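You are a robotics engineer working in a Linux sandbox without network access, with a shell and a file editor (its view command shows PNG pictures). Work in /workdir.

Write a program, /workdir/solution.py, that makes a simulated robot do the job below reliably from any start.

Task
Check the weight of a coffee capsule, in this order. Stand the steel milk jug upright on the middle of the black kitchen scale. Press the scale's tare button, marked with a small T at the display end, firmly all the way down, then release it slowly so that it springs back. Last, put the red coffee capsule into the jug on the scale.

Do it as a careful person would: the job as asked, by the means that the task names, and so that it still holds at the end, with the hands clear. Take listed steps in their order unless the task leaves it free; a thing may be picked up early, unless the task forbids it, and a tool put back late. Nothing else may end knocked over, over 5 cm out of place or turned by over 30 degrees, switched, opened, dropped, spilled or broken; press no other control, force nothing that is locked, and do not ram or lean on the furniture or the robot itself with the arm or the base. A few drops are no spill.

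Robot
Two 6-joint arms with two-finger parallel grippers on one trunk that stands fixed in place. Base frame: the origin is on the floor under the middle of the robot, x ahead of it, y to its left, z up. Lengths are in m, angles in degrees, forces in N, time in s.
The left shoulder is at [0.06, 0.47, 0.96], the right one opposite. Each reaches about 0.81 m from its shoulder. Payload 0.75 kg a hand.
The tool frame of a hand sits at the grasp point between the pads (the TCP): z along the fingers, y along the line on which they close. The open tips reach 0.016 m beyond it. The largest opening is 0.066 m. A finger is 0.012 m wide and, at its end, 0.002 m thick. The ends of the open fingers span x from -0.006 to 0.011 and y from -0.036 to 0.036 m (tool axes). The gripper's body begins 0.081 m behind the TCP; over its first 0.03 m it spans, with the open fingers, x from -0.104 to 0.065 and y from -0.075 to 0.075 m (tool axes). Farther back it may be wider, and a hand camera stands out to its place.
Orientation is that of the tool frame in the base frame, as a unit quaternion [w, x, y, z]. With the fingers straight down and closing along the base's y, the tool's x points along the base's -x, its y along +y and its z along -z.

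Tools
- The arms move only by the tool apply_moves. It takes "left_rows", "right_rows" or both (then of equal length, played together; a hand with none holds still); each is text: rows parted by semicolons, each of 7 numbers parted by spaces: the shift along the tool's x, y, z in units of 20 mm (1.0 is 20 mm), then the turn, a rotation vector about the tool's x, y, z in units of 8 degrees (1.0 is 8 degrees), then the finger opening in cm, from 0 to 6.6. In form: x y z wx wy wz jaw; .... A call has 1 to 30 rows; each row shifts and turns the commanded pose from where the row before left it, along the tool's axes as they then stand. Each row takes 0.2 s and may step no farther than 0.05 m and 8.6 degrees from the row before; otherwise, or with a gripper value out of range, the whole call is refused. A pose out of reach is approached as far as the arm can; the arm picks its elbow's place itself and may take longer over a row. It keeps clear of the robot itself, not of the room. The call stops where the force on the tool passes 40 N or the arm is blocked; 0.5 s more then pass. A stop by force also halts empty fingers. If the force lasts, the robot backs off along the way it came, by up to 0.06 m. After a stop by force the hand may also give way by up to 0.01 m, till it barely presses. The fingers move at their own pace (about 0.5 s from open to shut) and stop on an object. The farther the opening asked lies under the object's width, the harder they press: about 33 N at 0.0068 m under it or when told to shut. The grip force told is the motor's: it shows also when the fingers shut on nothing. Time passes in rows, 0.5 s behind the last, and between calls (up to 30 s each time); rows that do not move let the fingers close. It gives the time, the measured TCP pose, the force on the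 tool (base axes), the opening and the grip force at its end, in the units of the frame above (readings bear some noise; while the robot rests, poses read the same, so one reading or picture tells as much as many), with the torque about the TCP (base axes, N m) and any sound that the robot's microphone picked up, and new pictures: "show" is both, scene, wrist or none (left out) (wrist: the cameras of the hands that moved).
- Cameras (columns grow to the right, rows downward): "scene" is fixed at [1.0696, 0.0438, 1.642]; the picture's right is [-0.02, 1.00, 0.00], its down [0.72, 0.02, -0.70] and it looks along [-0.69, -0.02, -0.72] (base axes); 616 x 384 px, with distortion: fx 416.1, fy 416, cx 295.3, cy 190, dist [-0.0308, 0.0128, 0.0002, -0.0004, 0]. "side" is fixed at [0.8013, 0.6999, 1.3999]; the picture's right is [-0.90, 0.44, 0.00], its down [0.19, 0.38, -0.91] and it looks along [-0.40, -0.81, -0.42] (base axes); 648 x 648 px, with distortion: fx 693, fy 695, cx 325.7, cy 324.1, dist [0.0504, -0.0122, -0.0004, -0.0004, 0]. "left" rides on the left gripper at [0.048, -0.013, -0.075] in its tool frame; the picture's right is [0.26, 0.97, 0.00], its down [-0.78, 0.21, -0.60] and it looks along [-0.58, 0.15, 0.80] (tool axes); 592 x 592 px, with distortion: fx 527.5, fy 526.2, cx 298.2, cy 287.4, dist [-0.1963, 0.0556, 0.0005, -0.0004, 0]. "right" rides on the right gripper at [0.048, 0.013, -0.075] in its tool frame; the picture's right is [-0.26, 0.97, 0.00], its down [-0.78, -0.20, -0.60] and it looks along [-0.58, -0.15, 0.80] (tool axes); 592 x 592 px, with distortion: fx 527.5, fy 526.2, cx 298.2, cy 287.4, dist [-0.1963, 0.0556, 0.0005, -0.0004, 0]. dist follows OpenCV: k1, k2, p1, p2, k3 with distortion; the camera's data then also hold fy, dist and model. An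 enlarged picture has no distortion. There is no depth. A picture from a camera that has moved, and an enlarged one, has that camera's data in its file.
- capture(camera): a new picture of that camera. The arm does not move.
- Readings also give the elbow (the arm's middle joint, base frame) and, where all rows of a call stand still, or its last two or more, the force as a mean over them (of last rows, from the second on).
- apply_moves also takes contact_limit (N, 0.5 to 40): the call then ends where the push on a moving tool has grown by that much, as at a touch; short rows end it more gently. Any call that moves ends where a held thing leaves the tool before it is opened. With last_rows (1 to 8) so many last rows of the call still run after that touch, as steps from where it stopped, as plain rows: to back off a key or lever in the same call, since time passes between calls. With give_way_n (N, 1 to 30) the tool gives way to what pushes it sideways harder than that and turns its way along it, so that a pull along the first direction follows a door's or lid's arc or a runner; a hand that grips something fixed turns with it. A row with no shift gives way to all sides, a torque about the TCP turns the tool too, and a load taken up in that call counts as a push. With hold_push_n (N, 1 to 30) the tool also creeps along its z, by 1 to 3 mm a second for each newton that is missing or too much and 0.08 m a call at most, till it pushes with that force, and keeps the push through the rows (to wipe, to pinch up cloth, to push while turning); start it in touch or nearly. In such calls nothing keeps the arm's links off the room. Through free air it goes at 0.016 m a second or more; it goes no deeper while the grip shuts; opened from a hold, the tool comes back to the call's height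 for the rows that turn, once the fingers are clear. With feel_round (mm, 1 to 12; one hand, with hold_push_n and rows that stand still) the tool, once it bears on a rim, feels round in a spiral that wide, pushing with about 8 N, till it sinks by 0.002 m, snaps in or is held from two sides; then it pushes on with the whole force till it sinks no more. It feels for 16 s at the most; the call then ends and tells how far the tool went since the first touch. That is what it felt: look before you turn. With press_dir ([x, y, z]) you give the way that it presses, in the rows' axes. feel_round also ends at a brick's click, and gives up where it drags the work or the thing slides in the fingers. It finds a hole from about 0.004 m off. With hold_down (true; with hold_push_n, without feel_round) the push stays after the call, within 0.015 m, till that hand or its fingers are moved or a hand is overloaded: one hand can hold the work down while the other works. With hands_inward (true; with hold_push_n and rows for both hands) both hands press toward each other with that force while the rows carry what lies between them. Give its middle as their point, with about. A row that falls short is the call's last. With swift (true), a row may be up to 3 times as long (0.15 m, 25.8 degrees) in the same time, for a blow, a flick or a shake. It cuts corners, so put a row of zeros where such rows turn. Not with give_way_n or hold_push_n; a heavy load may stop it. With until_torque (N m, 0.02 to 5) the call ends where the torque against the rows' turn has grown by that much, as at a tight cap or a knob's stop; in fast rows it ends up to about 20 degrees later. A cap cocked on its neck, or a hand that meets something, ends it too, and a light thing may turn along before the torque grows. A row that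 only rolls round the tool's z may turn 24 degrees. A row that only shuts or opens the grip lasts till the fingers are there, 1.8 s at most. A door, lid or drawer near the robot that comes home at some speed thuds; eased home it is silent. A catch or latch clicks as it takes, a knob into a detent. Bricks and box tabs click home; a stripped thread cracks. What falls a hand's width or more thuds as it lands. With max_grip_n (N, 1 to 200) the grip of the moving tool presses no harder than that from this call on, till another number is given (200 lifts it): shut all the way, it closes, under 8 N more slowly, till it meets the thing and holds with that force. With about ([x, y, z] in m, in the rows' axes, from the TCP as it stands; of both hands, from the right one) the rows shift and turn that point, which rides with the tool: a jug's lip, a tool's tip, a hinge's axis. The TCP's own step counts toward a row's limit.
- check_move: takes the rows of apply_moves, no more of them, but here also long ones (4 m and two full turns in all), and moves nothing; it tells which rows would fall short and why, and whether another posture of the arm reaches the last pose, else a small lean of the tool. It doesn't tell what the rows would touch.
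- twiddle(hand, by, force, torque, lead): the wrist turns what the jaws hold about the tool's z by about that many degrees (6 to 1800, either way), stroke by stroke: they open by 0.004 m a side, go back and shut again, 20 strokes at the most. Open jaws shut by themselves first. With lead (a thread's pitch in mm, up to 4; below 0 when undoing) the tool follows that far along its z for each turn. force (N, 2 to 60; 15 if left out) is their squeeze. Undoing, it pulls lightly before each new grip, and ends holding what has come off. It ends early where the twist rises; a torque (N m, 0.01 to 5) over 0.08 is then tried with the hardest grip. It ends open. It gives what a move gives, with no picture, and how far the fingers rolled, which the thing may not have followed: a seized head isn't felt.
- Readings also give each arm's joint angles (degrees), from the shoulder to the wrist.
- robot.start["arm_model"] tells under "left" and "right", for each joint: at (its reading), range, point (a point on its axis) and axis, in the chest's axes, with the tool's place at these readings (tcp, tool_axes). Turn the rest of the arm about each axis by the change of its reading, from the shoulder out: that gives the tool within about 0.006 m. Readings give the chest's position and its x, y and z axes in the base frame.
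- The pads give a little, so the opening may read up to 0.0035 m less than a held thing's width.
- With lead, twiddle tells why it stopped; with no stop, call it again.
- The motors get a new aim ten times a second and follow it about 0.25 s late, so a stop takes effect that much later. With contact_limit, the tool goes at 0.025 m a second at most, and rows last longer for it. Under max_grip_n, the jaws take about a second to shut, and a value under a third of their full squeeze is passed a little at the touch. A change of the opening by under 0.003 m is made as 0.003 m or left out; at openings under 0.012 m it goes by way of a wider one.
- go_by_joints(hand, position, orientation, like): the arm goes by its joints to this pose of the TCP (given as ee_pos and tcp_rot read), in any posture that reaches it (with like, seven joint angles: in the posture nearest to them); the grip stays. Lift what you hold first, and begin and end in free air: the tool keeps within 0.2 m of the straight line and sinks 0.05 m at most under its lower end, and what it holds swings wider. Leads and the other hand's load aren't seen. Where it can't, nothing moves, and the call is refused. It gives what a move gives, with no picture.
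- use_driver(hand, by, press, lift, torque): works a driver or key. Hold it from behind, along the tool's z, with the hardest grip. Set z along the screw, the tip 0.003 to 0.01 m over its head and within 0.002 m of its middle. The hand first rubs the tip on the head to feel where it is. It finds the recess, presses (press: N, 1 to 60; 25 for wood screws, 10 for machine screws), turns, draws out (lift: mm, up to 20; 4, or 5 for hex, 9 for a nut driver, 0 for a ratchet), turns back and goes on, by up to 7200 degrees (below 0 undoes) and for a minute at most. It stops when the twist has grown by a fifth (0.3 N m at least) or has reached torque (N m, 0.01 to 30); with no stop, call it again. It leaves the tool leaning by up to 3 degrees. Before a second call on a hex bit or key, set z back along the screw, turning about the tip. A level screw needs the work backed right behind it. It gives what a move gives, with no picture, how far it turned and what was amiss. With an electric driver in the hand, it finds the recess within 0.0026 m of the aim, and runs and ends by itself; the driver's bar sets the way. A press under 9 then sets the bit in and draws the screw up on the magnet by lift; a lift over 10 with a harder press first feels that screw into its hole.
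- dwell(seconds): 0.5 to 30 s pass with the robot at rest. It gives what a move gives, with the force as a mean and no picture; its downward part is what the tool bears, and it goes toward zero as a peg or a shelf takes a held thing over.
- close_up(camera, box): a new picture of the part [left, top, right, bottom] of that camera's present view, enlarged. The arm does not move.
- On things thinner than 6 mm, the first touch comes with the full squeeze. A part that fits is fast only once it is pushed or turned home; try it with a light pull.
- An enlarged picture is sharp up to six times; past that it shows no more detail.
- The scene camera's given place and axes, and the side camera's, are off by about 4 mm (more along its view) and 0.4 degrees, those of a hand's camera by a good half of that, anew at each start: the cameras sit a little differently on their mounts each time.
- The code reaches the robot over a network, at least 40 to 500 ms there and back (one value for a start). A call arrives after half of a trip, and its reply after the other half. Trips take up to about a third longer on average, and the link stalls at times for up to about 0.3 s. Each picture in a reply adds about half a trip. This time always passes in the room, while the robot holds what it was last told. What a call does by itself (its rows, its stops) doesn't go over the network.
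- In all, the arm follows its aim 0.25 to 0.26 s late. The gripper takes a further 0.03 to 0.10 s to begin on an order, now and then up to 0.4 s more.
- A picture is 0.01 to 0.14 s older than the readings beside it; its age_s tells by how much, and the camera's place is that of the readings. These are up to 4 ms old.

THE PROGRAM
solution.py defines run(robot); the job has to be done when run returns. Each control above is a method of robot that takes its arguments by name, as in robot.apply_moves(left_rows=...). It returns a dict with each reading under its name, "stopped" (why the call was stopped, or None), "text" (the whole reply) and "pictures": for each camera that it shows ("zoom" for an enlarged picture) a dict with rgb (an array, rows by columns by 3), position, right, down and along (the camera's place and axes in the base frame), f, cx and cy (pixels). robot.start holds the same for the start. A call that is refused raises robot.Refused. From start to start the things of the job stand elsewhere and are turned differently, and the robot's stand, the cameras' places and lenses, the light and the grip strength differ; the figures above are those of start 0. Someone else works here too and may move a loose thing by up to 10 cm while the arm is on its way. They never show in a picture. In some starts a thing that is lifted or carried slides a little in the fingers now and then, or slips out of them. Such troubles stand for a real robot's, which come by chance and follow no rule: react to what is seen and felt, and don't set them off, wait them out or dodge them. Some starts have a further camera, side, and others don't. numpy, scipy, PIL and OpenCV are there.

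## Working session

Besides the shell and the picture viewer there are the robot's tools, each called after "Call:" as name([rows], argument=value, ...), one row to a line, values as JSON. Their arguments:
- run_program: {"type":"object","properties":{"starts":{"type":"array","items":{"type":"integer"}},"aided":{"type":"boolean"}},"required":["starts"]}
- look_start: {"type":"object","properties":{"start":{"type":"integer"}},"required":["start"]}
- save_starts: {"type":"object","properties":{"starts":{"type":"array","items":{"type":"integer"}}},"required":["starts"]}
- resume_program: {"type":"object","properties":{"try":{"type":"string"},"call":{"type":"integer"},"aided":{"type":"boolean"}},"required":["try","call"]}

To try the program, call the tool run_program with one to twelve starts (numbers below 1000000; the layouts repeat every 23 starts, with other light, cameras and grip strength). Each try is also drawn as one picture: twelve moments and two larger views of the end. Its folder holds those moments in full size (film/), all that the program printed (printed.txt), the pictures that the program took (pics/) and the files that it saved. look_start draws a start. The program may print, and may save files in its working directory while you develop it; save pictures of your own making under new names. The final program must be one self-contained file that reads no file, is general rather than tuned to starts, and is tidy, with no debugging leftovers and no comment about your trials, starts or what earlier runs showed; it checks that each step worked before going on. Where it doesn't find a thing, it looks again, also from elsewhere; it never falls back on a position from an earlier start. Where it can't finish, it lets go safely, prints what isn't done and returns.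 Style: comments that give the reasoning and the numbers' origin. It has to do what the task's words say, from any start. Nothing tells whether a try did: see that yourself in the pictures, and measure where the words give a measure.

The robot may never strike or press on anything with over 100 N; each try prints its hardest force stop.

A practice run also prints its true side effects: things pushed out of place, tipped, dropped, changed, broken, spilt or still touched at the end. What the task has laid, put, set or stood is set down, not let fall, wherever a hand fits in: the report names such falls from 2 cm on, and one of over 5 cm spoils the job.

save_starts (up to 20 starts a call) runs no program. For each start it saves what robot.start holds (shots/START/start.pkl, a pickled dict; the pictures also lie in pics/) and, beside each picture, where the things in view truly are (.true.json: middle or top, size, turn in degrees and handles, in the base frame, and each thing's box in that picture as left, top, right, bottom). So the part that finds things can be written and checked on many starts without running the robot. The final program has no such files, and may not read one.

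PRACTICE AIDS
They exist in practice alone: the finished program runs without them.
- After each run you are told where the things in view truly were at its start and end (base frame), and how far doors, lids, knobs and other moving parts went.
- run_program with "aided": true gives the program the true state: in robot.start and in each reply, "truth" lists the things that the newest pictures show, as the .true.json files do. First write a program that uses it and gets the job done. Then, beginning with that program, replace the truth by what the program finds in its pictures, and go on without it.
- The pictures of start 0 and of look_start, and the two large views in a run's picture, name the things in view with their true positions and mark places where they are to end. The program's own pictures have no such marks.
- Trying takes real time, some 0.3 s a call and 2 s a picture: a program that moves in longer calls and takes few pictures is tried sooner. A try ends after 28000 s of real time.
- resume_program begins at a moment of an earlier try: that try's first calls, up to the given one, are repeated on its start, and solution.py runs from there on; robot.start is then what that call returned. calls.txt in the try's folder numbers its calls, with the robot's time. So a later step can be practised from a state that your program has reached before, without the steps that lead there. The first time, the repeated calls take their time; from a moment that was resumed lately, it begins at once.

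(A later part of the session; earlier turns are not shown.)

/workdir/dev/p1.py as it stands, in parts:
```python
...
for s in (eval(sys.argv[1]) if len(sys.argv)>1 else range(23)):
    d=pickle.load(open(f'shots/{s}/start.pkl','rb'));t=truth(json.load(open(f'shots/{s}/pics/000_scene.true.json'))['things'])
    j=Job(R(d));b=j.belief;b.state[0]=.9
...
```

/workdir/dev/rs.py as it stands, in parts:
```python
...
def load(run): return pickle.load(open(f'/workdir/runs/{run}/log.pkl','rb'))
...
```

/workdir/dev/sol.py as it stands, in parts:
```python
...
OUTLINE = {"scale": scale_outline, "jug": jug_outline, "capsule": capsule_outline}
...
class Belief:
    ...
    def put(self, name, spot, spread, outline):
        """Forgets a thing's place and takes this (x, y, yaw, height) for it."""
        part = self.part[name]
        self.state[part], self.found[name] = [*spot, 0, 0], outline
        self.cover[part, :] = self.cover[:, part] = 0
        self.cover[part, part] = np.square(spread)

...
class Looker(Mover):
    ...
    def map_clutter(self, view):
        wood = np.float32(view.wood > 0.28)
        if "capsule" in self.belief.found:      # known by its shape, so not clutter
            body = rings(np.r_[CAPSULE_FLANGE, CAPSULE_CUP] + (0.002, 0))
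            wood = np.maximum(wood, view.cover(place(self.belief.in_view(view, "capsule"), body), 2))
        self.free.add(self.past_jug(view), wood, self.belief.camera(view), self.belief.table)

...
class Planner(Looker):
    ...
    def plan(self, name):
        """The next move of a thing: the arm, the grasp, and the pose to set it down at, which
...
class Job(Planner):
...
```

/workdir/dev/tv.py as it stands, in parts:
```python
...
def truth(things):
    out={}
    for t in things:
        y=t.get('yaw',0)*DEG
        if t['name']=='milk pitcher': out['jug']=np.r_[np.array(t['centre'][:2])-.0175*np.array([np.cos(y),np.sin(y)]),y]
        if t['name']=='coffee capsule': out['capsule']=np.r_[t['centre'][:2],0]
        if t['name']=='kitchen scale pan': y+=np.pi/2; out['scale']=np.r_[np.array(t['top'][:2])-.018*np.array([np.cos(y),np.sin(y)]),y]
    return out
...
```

```bash
cd /workdir; cat > dev/x3.py <<'E'
from tv import *
class R:
    Refused=ValueError
    def __init__(s,d): s.start=d
_bc=Job.best_carry
def bc(s,arm,name,ways,costs,goals,gc):
    r=_bc(s,arm,name,ways,costs,goals,gc); print('  carry',arm.side,'pickmin %.2f'%costs.min(),len(goals),'gcmin %.2f'%gc.min(),'total %.2f'%r[0],r[3][:2,3]); return r
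Job.best_carry=bc
for s in 0,17:
    d=pickle.load(open(f'shots/{s}/start.pkl','rb'));t=truth(json.load(open(f'shots/{s}/pics/000_scene.true.json'))['things']); print(t)
    j=Job(R(d));b=j.belief;b.state[0]=.9
    for n in('scale','jug','capsule'): b.put(n,[*t[n],0],[.003,.003,.02,0,0,0],OUTLINE[n])
    for v in j.fixed_views.values(): j.map_clutter(v)
    try: j.plan('jug')
    except Trouble as e: print(e)
E
python3 dev/x3.py
```

```text
{'jug': array([ 0.42, -0.12, -1.17]), 'scale': array([0.66, 0.18, 0.  ]), 'capsule': array([ 0.56, -0.08,  0.  ])}
  carry left pickmin 6.35 1296 gcmin 2.25 total 8.74 [0.46 0.04]
  carry right pickmin 0.40 1296 gcmin 2.25 total 6.89 [0.42 0.  ]
  carry left pickmin 6.35 24 gcmin 0.00 total 6.97 [0.67 0.18]
  carry left pickmin 6.35 24 gcmin 2.00 total 8.48 [0.64 0.19]
  carry left pickmin 6.35 24 gcmin 2.00 total 8.52 [0.62 0.21]
{'jug': array([ 0.37, -0.19, -2.06]), 'scale': array([0.55, 0.13, 0.  ]), 'capsule': array([ 0.39, -0.02,  0.  ])}
  carry left pickmin 17.60 72 gcmin 3.61 total 22.42 [0.4  0.28]
  carry right pickmin 0.40 72 gcmin 3.61 total inf [0.4  0.26]
  carry left pickmin 17.60 24 gcmin 0.00 total 17.67 [0.56 0.13]
  carry left pickmin 17.60 24 gcmin 2.00 total 19.80 [0.53 0.15]
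  carry left pickmin 17.60 24 gcmin 2.00 total 19.92 [0.52 0.16]
neither hand has a safe way to move the jug
```

```bash
cd /workdir; wc -l src/*.py dev/*.py | tail -60; cat src/10_geometry.py src/20_arm.py
```

```text
   136 src/10_geometry.py
   100 src/20_arm.py
   307 src/30_vision.py
   202 src/40_belief.py
   181 src/50_station.py
   172 src/55_looker.py
   174 src/60_planner.py
   221 src/70_job.py
    27 dev/a_pinch.py
     6 dev/a_rim.py
     9 dev/a_watch.py
    43 dev/base.py
    81 dev/dbg.py
    25 dev/err.py
    32 dev/err2.py
    15 dev/err3.py
    32 dev/err4.py
    16 dev/fing0.py
    52 dev/fing1.py
    30 dev/fric.py
    22 dev/fric2.py
    23 dev/geo.py
    47 dev/kin.py
     7 dev/lay.py
    90 dev/lib0.py
    13 dev/mkset.py
    11 dev/mont.py
    30 dev/p1.py
    23 dev/r_jug.py
    22 dev/rect.py
    20 dev/reg.py
    24 dev/rim0.py
    19 dev/rs.py
  1493 dev/sol.py
  1509 dev/solution_013.py
    21 dev/stiff.py
    15 dev/summ.py
    14 dev/summ2.py
     7 dev/t1.py
    12 dev/t2.py
    32 dev/tv.py
    15 dev/v_jug.py
    72 dev/vis0.py
    62 dev/x1.py
    40 dev/x2.py
    15 dev/x3.py
  5519 total
import copy

import cv2
import numpy as np
from scipy.spatial.transform import Rotation

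DEG = np.pi / 180
X, Y, Z = 0, 1, 2


class Trouble(Exception):
    """A step that cannot be done; its text tells why."""


# ---------------------------------------------------------------- poses
# Poses are 4x4 matrices, in metres and radians. Most helpers also take stacks of them.

def shift(x=0.0, y=0.0, z=0.0):
    pose = np.tile(np.eye(4), np.broadcast(x, y, z).shape + (1, 1))
    pose[..., X, 3], pose[..., Y, 3], pose[..., Z, 3] = x, y, z
    return pose


def turn(axis, angle):
    pose = np.tile(np.eye(4), np.shape(angle) + (1, 1))
    i, j = (axis + 1) % 3, (axis + 2) % 3
    pose[..., i, i] = pose[..., j, j] = np.cos(angle)
    pose[..., j, i], pose[..., i, j] = np.sin(angle), -np.sin(angle)
    return pose


def pose_of(position, rotation):
    pose = shift(*position)
    pose[:3, :3] = rotation.as_matrix()
    return pose


def from_step(step):
    """The pose for a shift and a rotation vector."""
    return pose_of(step[:3], Rotation.from_rotvec(step[3:]))


def step_between(a, b):
    """The shift and rotation vector, in a's axes, that lead from pose a to pose b."""
    pose = np.linalg.inv(a) @ b
    return np.r_[pose[:3, 3], Rotation.from_matrix(pose[:3, :3]).as_rotvec()]


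def place(pose, points):
    """Points given in the frame of a pose, in the frame that the pose is given in."""
    return points @ np.swapaxes(pose[..., :3, :3], -1, -2) + pose[..., None, :3, 3]


def norm(vectors):
    return np.linalg.norm(vectors, axis=-1)


def wrap(angle):
    return (angle + np.pi) % (2 * np.pi) - np.pi


def bearing(vector):
    return np.arctan2(vector[..., Y], vector[..., X])


def combinations(*degrees):
    """Every combination of these lists of angles, as one flat array in radians for each."""
    return [angles.ravel() * DEG for angles in np.meshgrid(*degrees)]


# ---------------------------------------------------------------- the arms' build
# Lengths and ranges follow robot.start["arm_model"]. Joints here are: waist, rise of the
# upper arm, bend of the elbow, forearm roll, wrist pitch and wrist roll.

SHOULDER = {"left": np.array([0.06, 0.47, 0.96]), "right": np.array([0.06, -0.47, 0.96])}
WAIST, RISE, BEND = 0, 1, 2
UPPER_ARM, FOREARM, HAND_LENGTH = 0.3058, 0.300, 0.200
# The ranges are cut by about 4 degrees to leave room for corrections. Elbow and wrist pitch
# stay farther from straight, where the arm would lose a direction of motion.
LOWEST = np.array([-150, 12, 15, -150, 10, -171]) * DEG
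HIGHEST = np.array([150, 150, 150, 150, 122, 171]) * DEG
FLANGE_TO_TOOL = shift(HAND_LENGTH) @ turn(Y, 90 * DEG)


def forward(side, joints):
    """The tool's pose at these joint angles."""
    waist, rise, bend, roll, pitch, spin = np.moveaxis(joints, -1, 0)
    return (shift(*SHOULDER[side]) @ turn(Z, waist) @ turn(Y, -rise) @ shift(UPPER_ARM)
            @ turn(Y, bend) @ shift(FOREARM) @ turn(X, roll) @ turn(Y, pitch) @ turn(X, spin)
            @ FLANGE_TO_TOOL)


def inverse(side, tool):
    """The elbow-up joint angles for a tool pose. Out of reach, the bend comes out below 0."""
    flange = tool @ np.linalg.inv(FLANGE_TO_TOOL)
    wrist = flange[..., :3, 3] - SHOULDER[side]
    cosine = (norm(wrist) ** 2 - UPPER_ARM ** 2 - FOREARM ** 2) / (2 * UPPER_ARM * FOREARM)
    bend = np.arccos(np.clip(cosine, -1, 1)) - np.maximum(cosine - 1, 0)
    rise = np.arcsin(wrist[..., Z] / norm(wrist)) + np.arctan2(
        FOREARM * np.sin(bend), UPPER_ARM + FOREARM * np.cos(bend))
    waist = bearing(wrist)
    rest = turn(Y, rise - bend) @ turn(Z, -waist) @ flange
    return np.stack([waist, rise, bend, np.arctan2(rest[..., Y, X], -rest[..., Z, X]),
                     np.arccos(np.clip(rest[..., X, X], -1, 1)),
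                     np.arctan2(rest[..., X, Y], rest[..., X, Z])], axis=-1)


def leeway(joints):
    """How far the tightest joint is from the end of its range; below 0 if beyond it."""
    return np.minimum(joints - LOWEST, HIGHEST - joints).min(axis=-1)


# A fingertip as its own camera shows it, in tool axes: it ends at z = 15.2 mm and spans
# x = -1.2 to 8.1 mm. Toward the palm the finger widens by these slopes, to -x and +x,
# and its inner and outer faces draw away from the other finger.
TIP_Z, TIP_BACK, TIP_FRONT, TIP_THICKNESS = 0.0152, -0.0012, 0.0081, 0.0025
SLOPE_BACK, SLOPE_FRONT, SLOPE_INNER, SLOPE_OUTER = 0.357, 0.21, 0.096, 0.418
TIPS = shift((TIP_BACK + TIP_FRONT) / 2, 0, TIP_Z)
WIDE_OPEN = 0.066


def finger_corners(opening, side, back):
    """The four corners of a finger's cross-section, `back` metres behind its tip."""
    back = np.asarray(back, float)
    xs = TIP_BACK - SLOPE_BACK * back, TIP_FRONT + SLOPE_FRONT * back
    ys = 0.0003 + SLOPE_INNER * back, TIP_THICKNESS + SLOPE_OUTER * back
    return np.array([np.stack([x, side * (opening / 2 + y), TIP_Z - back], axis=-1)
                     for x in xs for y in ys])


def hand_at(point, heading, lean, roll=0.0):
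    """The tool pose with the middle of the fingertips at a point. The fingers point down,
    and forward along `heading` by `lean`; without roll the hand's camera is underneath."""
    point = np.asarray(point, float)
    return (shift(point[..., X], point[..., Y], point[..., Z]) @ turn(Z, heading)
            @ turn(Y, np.pi - np.asarray(lean)) @ turn(Z, roll) @ np.linalg.inv(TIPS))


# ---------------------------------------------------------------- moving an arm

# A moving joint trails its aim by its friction, and shoulder and elbow also sag. These are
# the measured means; each arm learns what differs from them as it moves.
FRICTION = np.array([0.22, 1.1, 0.62, 0.35, 0.35, 0.35]) * DEG


def sag(joints):
    upper, fore = np.cos(joints[RISE]), np.cos(joints[RISE] - joints[BEND])
    return np.array([0, 0.25 - 1.11 * upper - 1.17 * fore, 0.5, 0, 0, 0]) * DEG


class Arm:
    """Drives one arm through joint angles, so that its readings come to rest at them."""

    def __init__(self, robot, side):
        self.robot, self.side = robot, side
        self.heard = ""                     # the sounds of its moves, since last cleared
        self.read(robot.start)
        self.jaw = WIDE_OPEN
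        self.aim = self.tool                # the commanded pose, which rows go on from
        self.lead_range = np.array([-FRICTION, FRICTION])
        start = View(side, robot.start["pictures"][side])
        self.mount = np.linalg.inv(self.tool) @ start.pose

    def read(self, reply):
        w, x, y, z = reply[f"{self.side}_tcp_rot"]
        self.tool = pose_of(reply[f"{self.side}_ee_pos"], Rotation.from_quat([x, y, z, w]))
        self.joints = inverse(self.side, self.tool)
        self.posture = [float(angle) for angle in reply[f"{self.side}_joint angles"]]
        self.opening = reply[f"{self.side}_opening"]
        self.heard += str(reply.get("heard") or "")

    def go_by_joints(self, tool):
        """Moves in free air and leaves the commanded pose known for certain."""
        x, y, z, w = Rotation.from_matrix(tool[:3, :3]).as_quat().tolist()
        try:
            reply = self.robot.go_by_joints(hand=self.side, position=tool[:3, 3].tolist(),
                                            orientation=[w, x, y, z], like=self.posture)
        except self.robot.Refused:
            return
        self.read(reply)
        self.aim = self.tool if reply["stopped"] else tool

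    def play(self, aims, pace, **options):
        """Commands these joint angles in turn, at `pace` metres a row at most.
        Gives the reason if the arm was stopped."""
        rows, poses = [], [self.aim]
        last = inverse(self.side, self.aim)
        for aim in aims:
            # Steps stay a little under the 8.6 degrees that a row may turn.
            ends = forward(self.side, np.linspace(last, aim, 9))
            steps = np.array([step_between(a, b) for a, b in zip(ends, ends[1:])])
            count = len(steps) * max(norm(steps[:, :3]).max() / pace,
                                     norm(steps[:, 3:]).max() / (7 * DEG))
            poses.extend(forward(self.side, np.linspace(last, aim, int(count) + 2)[1:]))
            last = aim
        for a, b in zip(poses, poses[1:]):
            row = step_between(a, b) / np.repeat([0.02, 8 * DEG], 3)
            rows.append(" ".join(f"{value:.5f}" for value in [*row, self.jaw * 100]))
        for first in range(0, len(rows), 30):
            batch = rows[first:first + 30]
            reply = self.robot.apply_moves(**{f"{self.side}_rows": ";".join(batch)}, **options)
            self.read(reply)
            self.aim = poses[first + len(batch)]
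            if reply["stopped"]:
                # A stop leaves the commanded pose unsure by a centimetre. A small move by the
                # joints, 2 degrees up, sets it anew and clears whatever was touched.
                self.aim = self.tool
                self.go_by_joints(forward(self.side, self.joints + 2 * DEG * np.eye(6)[RISE]))
                return reply["stopped"]
        return None

    def follow(self, path, pace=0.03, learn=True):
        """Moves through a list of joint angles. Gives the reason if the arm was stopped."""
        at, aims = self.joints, []
        lead = inverse(self.side, self.aim) - at + sag(at)
        for joints in path:
            # A joint that turns back must have its aim swung through the friction first.
            # The factor 20 has that done within the first 0.1 degrees.
            swung = np.clip(lead + 20 * (joints - at), *self.lead_range)
            if np.any(abs(swung - lead) > FRICTION) and abs(joints - at).max() > 3 * DEG:
                aims.append(at - sag(at) + swung)
            at, lead = joints, swung
            aims.append(at - sag(at) + lead)
        stopped = self.play(aims, pace)
        if learn and not stopped:
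            # Half of the miss is taken as lasting, since it also holds noise; part of that
            # is taken to hold for the other direction as well, as a load's sag does.
            miss = np.clip(at - self.joints, -DEG, DEG)
            sliding = np.isclose(lead, self.lead_range)
            self.lead_range += miss * (0.5 * sliding + 0.2 * sliding[::-1])
            self.lead_range[1] = np.maximum(self.lead_range[1], self.lead_range[0] + FRICTION / 2)
        return stopped

    def set_jaw(self, opening, force=200):
        self.jaw = opening
        self.play([inverse(self.side, self.aim)], 0.03, max_grip_n=force)
```

```bash
cd /workdir; cat src/30_vision.py
```

```text
# ---------------------------------------------------------------- the things' shapes
# Measured in enlarged pictures. A thing's frame sits under its middle, on what it stands on.

SCALE_HALF, SCALE_CORNER, SCALE_TOP, SCALE_GLASS = (0.11, 0.085), 0.02, 0.018, 0.004
# The scale's x runs away from the display end. The pan is the part beyond the display.
DISPLAY, DISPLAY_HALF = (-0.0868, 0.0), (0.012, 0.030)
BUTTON, PAN = np.array([-0.0865, -0.055, 0.021]), np.array([0.018, 0.0, SCALE_TOP])
# The jug's x runs toward its handle, a bent tube whose middle line is given as (x, z).
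JUG_HEIGHT, JUG_RIM, JUG_FOOT = 0.091, 0.037, 0.039
HANDLE = np.array([(38, 80), (44, 83.5), (52, 85), (60, 82), (66, 75), (70, 60), (69, 45),
                   (63, 30)]) / 1000
HANDLE_RADIUS = 0.0042
# The capsule's flange and cup as (radius, height).
CAPSULE_FLANGE = np.array([(18.5, 0), (18.5, 1)]) / 1000
CAPSULE_CUP = np.array([(15, 1), (14.4, 6), (13.7, 11), (12.9, 16), (12, 21), (7, 26)]) / 1000


def rings(profile, count=36):
    """Points on a round body, given as (radius, height) pairs."""
    angle = np.linspace(0, 2 * np.pi, count, endpoint=False)
    return np.concatenate([np.c_[r * np.cos(angle), r * np.sin(angle), np.full(count, z)]
                           for r, z in profile])


def rounded_box(half, corner, spacing):
    """A rectangle's outline with round corners: points (x, y), counterclockwise."""
    angle = np.linspace(0, 2 * np.pi, 401)
    ray = np.c_[np.cos(angle), np.sin(angle)]
    line = np.sign(ray) * (np.array(half) - corner) + corner * ray
    run = np.r_[0, np.cumsum(norm(np.diff(line, axis=0)))]
    spots = np.arange(0, run[-1], spacing)
    return np.c_[np.interp(spots, run, line[:, X]), np.interp(spots, run, line[:, Y])]


# An outline is a list of edges, each (cue, points, tangents, outward directions). The cue
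# names what changes in a picture on crossing the edge outward; see View.edge_strength.

def loop_edge(cue, line, height):
    points = np.c_[line, np.full(len(line), height)]
    tangents = np.roll(points, -1, axis=0) - np.roll(points, 1, axis=0)
    return cue, points, tangents, np.cross(tangents, [0, 0, 1])


def scale_outline(eye):
    body = loop_edge("to wood", rounded_box(SCALE_HALF, SCALE_CORNER, 0.006), SCALE_TOP)
    # On the near side the glass shows its edge, so the outline runs along its underside.
    body[1][((eye - body[1]) * body[3]).sum(axis=1) > 0, Z] -= SCALE_GLASS
    return [body, loop_edge("to dark", rounded_box(DISPLAY_HALF, 1e-4, 0.004) + DISPLAY, SCALE_TOP)]


def jug_outline(eye):
    """The steel outside mirrors the table and hardly shows. The mouth and the top of the
    handle mirror the room and show no colour."""
    angle = np.linspace(-np.pi, np.pi, 90, endpoint=False)
    radius = JUG_RIM + 0.0093 * np.exp(-(wrap(angle - np.pi) / (17.5 * DEG)) ** 2)   # the spout
    edges = [loop_edge("rim", radius[:, None] * np.c_[np.cos(angle), np.sin(angle)], JUG_HEIGHT)]
    x = np.linspace(0.044, 0.063, 7)
    middle = np.c_[x, 0 * x, np.interp(x, *HANDLE[:5].T)]
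    tangents = np.gradient(middle, axis=0)
    across = np.cross(tangents, eye - middle)
    across /= norm(across)[:, None]
    return edges + [("handle", middle + out * HANDLE_RADIUS, tangents, out)
                    for out in (across, -across)]


def capsule_outline(eye, attitude=np.eye(4)):
    """The parts of the flange's and the cup's outlines that the other does not cover."""
    sight = -eye / norm(eye)
    right = np.cross(sight, [0.01, 0, 1])
    axes = np.array([right, np.cross(sight, right)]) / norm(right)
    hulls = []
    for profile in CAPSULE_FLANGE, CAPSULE_CUP:
        points = place(attitude, rings(profile))
        seen = np.float32(1000 * (points - eye) @ axes.T / ((points - eye) @ sight)[:, None])
        order = cv2.convexHull(seen, returnPoints=False).ravel()
        hulls.append((points[order], seen[order]))
    edges = []
    for (points, seen), (_, other) in zip(hulls, hulls[::-1]):
        free = [cv2.pointPolygonTest(other, tuple(spot), False) < 0 for spot in seen]
        tangents = np.roll(points, -1, axis=0) - np.roll(points, 1, axis=0)
        edges.append(("from red", points[free], tangents[free], (points - points.mean(0))[free]))
    return edges


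def lying_capsule_outline(eye):
    """On the edges of flange and cup, the axis dips by 17.6 degrees toward x and the cup's
    middle is 13.8 mm up."""
    return capsule_outline(eye, shift(z=0.0138) @ turn(Y, 107.6 * DEG) @ shift(z=-0.013))


def upturned_capsule_outline(eye):
    return capsule_outline(eye, shift(z=CAPSULE_CUP[-1, 1]) @ turn(Y, np.pi))


def fingers_outline(opening):
    """Each finger's two edges and its tip, as the hand's camera sees them against wood."""
    edges = []
    for side in 1, -1:
        corners = finger_corners(opening, side, np.linspace(0.003, 0.035, 12))
        tip = finger_corners(opening, side, 0.0)
        for line, out in ((corners[3], (1, 0, 0)), (corners[0], (0, -side, 0)),
                          (np.linspace(tip[0], tip[2], 6)[1:-1], (0, -side, 0.3))):
            edges.append(("to wood", line, np.gradient(line, axis=0), np.tile(out, (len(line), 1))))
    return edges


OUTLINE = {"scale": scale_outline, "jug": jug_outline, "capsule": capsule_outline}
OUTLINE_HEIGHT = {"scale": SCALE_TOP, "jug": JUG_HEIGHT, "capsule": 0.012}


# ---------------------------------------------------------------- pictures

P = [0.4, 0.4, 0.4, 0.25, 1.0, 0.6, 0.8, 0, 0]


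def sample(image, spots):
    return cv2.remap(image, np.float32(spots), None, cv2.INTER_LINEAR)


class View:
    """A picture, freed of distortion, in three measures that the light hardly changes."""

    PAD = 40                                # pixels, for the corners that straightening moves out

    def __init__(self, camera, picture):
        self.camera = camera
        axes = np.c_[picture["right"], picture["down"], picture["along"]]
        self.pose = pose_of(picture["position"], Rotation.from_matrix(axes))
        rgb = np.float32(picture["rgb"])
        f, cx, cy = picture["f"], picture["cx"], picture["cy"]
        pad = self.PAD
        self.focal, self.centre = f, np.array([cx + pad, cy + pad])
        maps = cv2.initUndistortRectifyMap(
            np.array([[f, 0, cx], [0, picture.get("fy", f), cy], [0, 0, 1]]),
            np.array(picture.get("dist", [0] * 5), float), None,
            np.array([[f, 0, cx + pad], [0, f, cy + pad], [0, 0, 1]]),
            (rgb.shape[1] + 2 * pad, rgb.shape[0] + 2 * pad), cv2.CV_32FC2)[0]
        self.visible = cv2.erode(sample(np.ones(rgb.shape[:2], np.float32), maps), np.ones((7, 7)))
        self.rgb = cv2.GaussianBlur(sample(rgb, maps), (0, 0), 0.8)
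        red, green, blue = np.moveaxis(self.rgb, -1, 0)
        # Measures for edges are linear in the colours, so that blur does not move an edge, and
        # are scaled by the brightest spot near by. The 60 keeps dark grain from counting.
        near = cv2.GaussianBlur(cv2.dilate(red + green, np.ones((11, 11))), (0, 0), 2) + 60
        self.yellow = 1.3 * (red - blue) / near
        self.unred = 1.5 * (green - 0.3 * red) / near
        self.light = 0.6 * (red + green + blue) / near
        # Thin bright lines, as a steel edge draws on any ground. Wood has little blue.
        line = cv2.morphologyEx(blue, cv2.MORPH_TOPHAT, np.ones((7, 7)))
        self.glint = line / (cv2.blur(blue, (15, 15)) + 60)
        # Wood comes to about 0.45 in `wood` and grey things to 0.1; the capsule comes to 0.5
        # in `red` and wood to 0.1.
        self.wood = (red - blue) / (red + blue + 60)
        self.red = (red - green) / (red + green + 60)
        wooden = green[self.wood > 0.3]
        self.white = np.float32(blue > 0.9 * (np.median(wooden) if wooden.size else 255))

    def project(self, points):
        """Pixels of points in the camera's frame; those behind it land far outside."""
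        return self.focal * points[..., :2] / np.maximum(points[..., 2:], 1e-4) + self.centre

    def cover(self, points, margin):
        """A mask of what a convex body, given in the camera's frame, covers."""
        mask = np.zeros_like(self.visible)
        if points[:, Z].max() > 0.01:
            hull = cv2.convexHull(np.int32(self.project(points[points[:, Z] > 0.01])))
            cv2.fillConvexPoly(mask, hull, 1)
            cv2.polylines(mask, [hull], True, 1, 2 * margin)
        return mask

    def hide(self, points, margin):
        self.visible = self.visible * (1 - self.cover(points, margin))

    def edge_strength(self, cue, lines):
        """The step over two pixels along lines of pixels that cross an edge outward."""
        def step(image):
            values = sample(image, lines)
            return values[:, 2:] - values[:, :-2]
        if cue == "rim":
            glint = sample(self.glint, lines)[:, 1:-1]
            return np.max([step(self.yellow), P[0] * abs(step(self.light)), P[1] * glint], axis=0)
        if cue == "handle":
            return np.maximum(step(self.yellow), -P[2] * step(self.light))
        return {"to wood": lambda: step(self.yellow), "to dark": lambda: -step(self.light),
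                "from red": lambda: step(self.unred)}[cue]()

    def find_edges(self, pose, edges, reach):
        """Looks for an outline up to `reach` pixels from where `pose` puts it. Gives, for the
        points found: the point, the edge's normal and its pixel; and the number in view."""
        found, in_view = [], 0
        offsets = np.arange(-reach - 1, reach + 2)
        for cue, points, tangents, outward in edges:
            if len(points) == 0:
                continue
            spots = self.project(place(pose, points))
            along, out = (self.project(place(pose, points + 1e-3 * d)) - spots
                          for d in (tangents, outward))
            normals = along[:, ::-1] * (1, -1) / (norm(along)[:, None] + 1e-12)
            normals *= np.sign((normals * out).sum(axis=1))[:, None]
            lines = spots[:, None] + offsets[:, None] * normals[:, None]
            seen = sample(self.visible, lines).min(axis=1) > 0.5
            strength = self.edge_strength(cue, lines)
            # Of two edges alike, the nearer is taken; a parabola places it between pixels.
            weighted = strength * (1 - 0.4 * abs(offsets[1:-1]) / reach)
            best = np.clip(weighted.argmax(axis=1), 1, 2 * reach - 1)
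            a, b, c = (strength[np.arange(len(best)), best + k] for k in (-1, 0, 1))
            offset = best - reach + np.clip((a - c) / np.minimum(2 * (a + c) - 4 * b, -1e-6), -1, 1)
            good = seen & (b > 0.04)        # wood grain and picture noise stay under this
            found.append((points[good], normals[good], (spots + offset[:, None] * normals)[good]))
            in_view += seen.sum()
        return *(np.concatenate(part) for part in zip(*found)), in_view

    def fit(self, outline, guess, spread, start, reach):
        """Fits a thing's pose in the camera's frame to its outline. The fit begins at `start`
        and is drawn toward `guess` as far as the covariance `spread` says. Gives the step from
        the guess, the picture's information about it, the share of the outline in view that
        fits, and the share that is in view."""
        step, prior = step_between(guess, start), np.linalg.inv(spread)
        millimetre = self.focal * 0.001 / norm(start[:3, 3])       # in pixels
        tolerance = max(1.0, 0.5 * millimetre)
        for width in np.geomspace(max(reach * 1000 * millimetre, 3), 2 * tolerance + 1, 4):
            pose = guess @ from_step(step)
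            edges = outline(np.linalg.inv(pose)[:3, 3])
            points, normals, pixels, in_view = self.find_edges(pose, edges, round(width))
            if len(points) < 8:
                return step, np.zeros((6, 6)), 0.0, 0.0

            def misses(step):
                seen = self.project(place(guess @ from_step(step), points))
                return ((seen - pixels) * normals).sum(axis=1)

            for scale in np.geomspace(max(width / 2, tolerance), max(width / 5, tolerance), 4):
                miss = misses(step)
                slopes = np.array([misses(step + 1e-6 * d) - miss for d in np.eye(6)]).T / 1e-6
                # Outliers fade out. Neighbours err alike, so four count as one.
                weights = 1 / (1 + (miss / scale) ** 2) ** 2 / (4 * scale ** 2)
                information = slopes.T @ (weights[:, None] * slopes)
                step = step - np.linalg.solve(information + prior,
                                              slopes.T @ (weights * miss) + prior @ step)
        support = (abs(misses(step)) < tolerance).sum() / in_view
        return step, information, support, in_view / sum(len(edge[1]) for edge in edges)

    def search(self, name, camera, centre, span):
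        """Seeks a thing in a bird's-eye map of the plane of its outline, `span` metres to each
        side of `centre`. Gives the map's points, their scores and the best yaw at each."""
        # The map's cells are as coarse as the thing allows; its rim holds a whole outline.
        cell, rim = {"scale": (0.004, 37), "jug": (0.0025, 28), "capsule": (0.003, 10)}[name]
        size, inner = 2 * round(span / cell) + 1, np.s_[rim:-rim, rim:-rim]
        axis = (np.arange(size + 2 * rim) - size // 2 - rim) * cell
        grid = np.stack(np.broadcast_arrays(axis, axis[:, None], 0.0), axis=-1) + centre
        pixels = self.project(place(np.linalg.inv(camera), grid))
        seen = cv2.erode(sample(self.visible, pixels), np.ones((5, 5)))
        if name == "capsule":
            redness = np.clip(sample(self.red, pixels) / 0.15 - 1.3, 0, 1) * seen
            scores = cv2.GaussianBlur(redness, (0, 0), 4)[inner] - 0.15     # knots in wood stay under
            return grid[inner], scores, np.zeros((size, size))

        def slope(image):
            # Slopes are capped, so that a long faint edge outweighs a short strong one.
            both = np.array(np.gradient(cv2.GaussianBlur(sample(image, pixels), (0, 0), 1.1)))
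            return both[::-1] * seen / np.maximum(np.hypot(*both), 0.04)

        to_wood, to_dark = slope(self.wood), -slope(self.light)
        glint = sample(cv2.dilate(self.glint, np.ones((3, 3))), pixels)
        glint = np.minimum(cv2.GaussianBlur(glint, (0, 0), 0.7) / P[3], P[4]) * seen
        yaws = np.arange(0, 360, 5 if name == "scale" else 10) * DEG
        scores = np.zeros((len(yaws), size, size), np.float32)
        for cue, points, _, outward in OUTLINE[name](np.array([0, 0, 1.0])):
            cells = np.int32(np.round(place(turn(Z, yaws), points[::2]) / cell)) + rim
            outs = place(turn(Z, yaws), (outward / norm(outward)[:, None])[::2]).tolist()
            for score, spots, directions in zip(scores, cells, outs):
                for (column, row, _), (x, y, _) in zip(spots, directions):
                    at = np.s_[row:row + size, column:column + size]
                    wood, dark = (x * field[X][at] + y * field[Y][at] for field in (to_wood, to_dark))
                    if cue == "rim":
                        score += np.maximum(np.maximum(wood, P[5] * abs(dark)), glint[at])
                    elif cue == "handle":
                        score += np.maximum(wood, P[6] * dark)
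                    else:
                        score += dark if cue == "to dark" else wood
        best = scores.max(axis=0)
        if name == "jug":                   # unlike a saucer or a cup, it is not white inside
            best *= cv2.blur(sample(self.white, pixels), (21, 21))[inner] < 0.6
        return grid[inner], best, yaws[scores.argmax(axis=0)]

    def read_display(self, scale):
        """What a scale at this pose shows: "zero", "weight", or None if it can't be read."""
        cell = 0.0003
        right, up = np.meshgrid(np.arange(-0.027, 0.027, cell), np.arange(0.0105, -0.0105, -cell))
        pixels = self.project(place(scale, np.stack(np.broadcast_arrays(
            DISPLAY[X] + up, DISPLAY[Y] - right, SCALE_TOP), axis=-1)))
        if sample(self.visible, pixels).min() < 0.5:
            return None
        # Closing over 4 mm takes the strokes out and leaves the ground with its glare.
        face = sample(self.rgb[..., 1], pixels)
        ground = cv2.morphologyEx(face, cv2.MORPH_CLOSE, np.ones((15, 15)))
        depth = 1 - face / (ground + 1)
        ink = np.uint8(depth > max(0.5 * np.percentile(depth, 98), 0.1))
        boxes = sorted((left, top, width, height) for left, top, width, height, _
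                       in cv2.connectedComponentsWithStats(ink)[2][1:] if height * cell > 0.007)
        # The text is a number and "g", set in the middle: else glare has wiped out a part.
        if len(boxes) < 2 or abs(right[0, (boxes[0][0] + boxes[-1][0] + boxes[-1][2]) // 2]) > 0.003:
            return None
        left, top, width, height = boxes[0]
        hollow = not ink[top + height // 3:top + 2 * height // 3, left + width // 2].any()
        return "zero" if len(boxes) == 2 and hollow else "weight"
```

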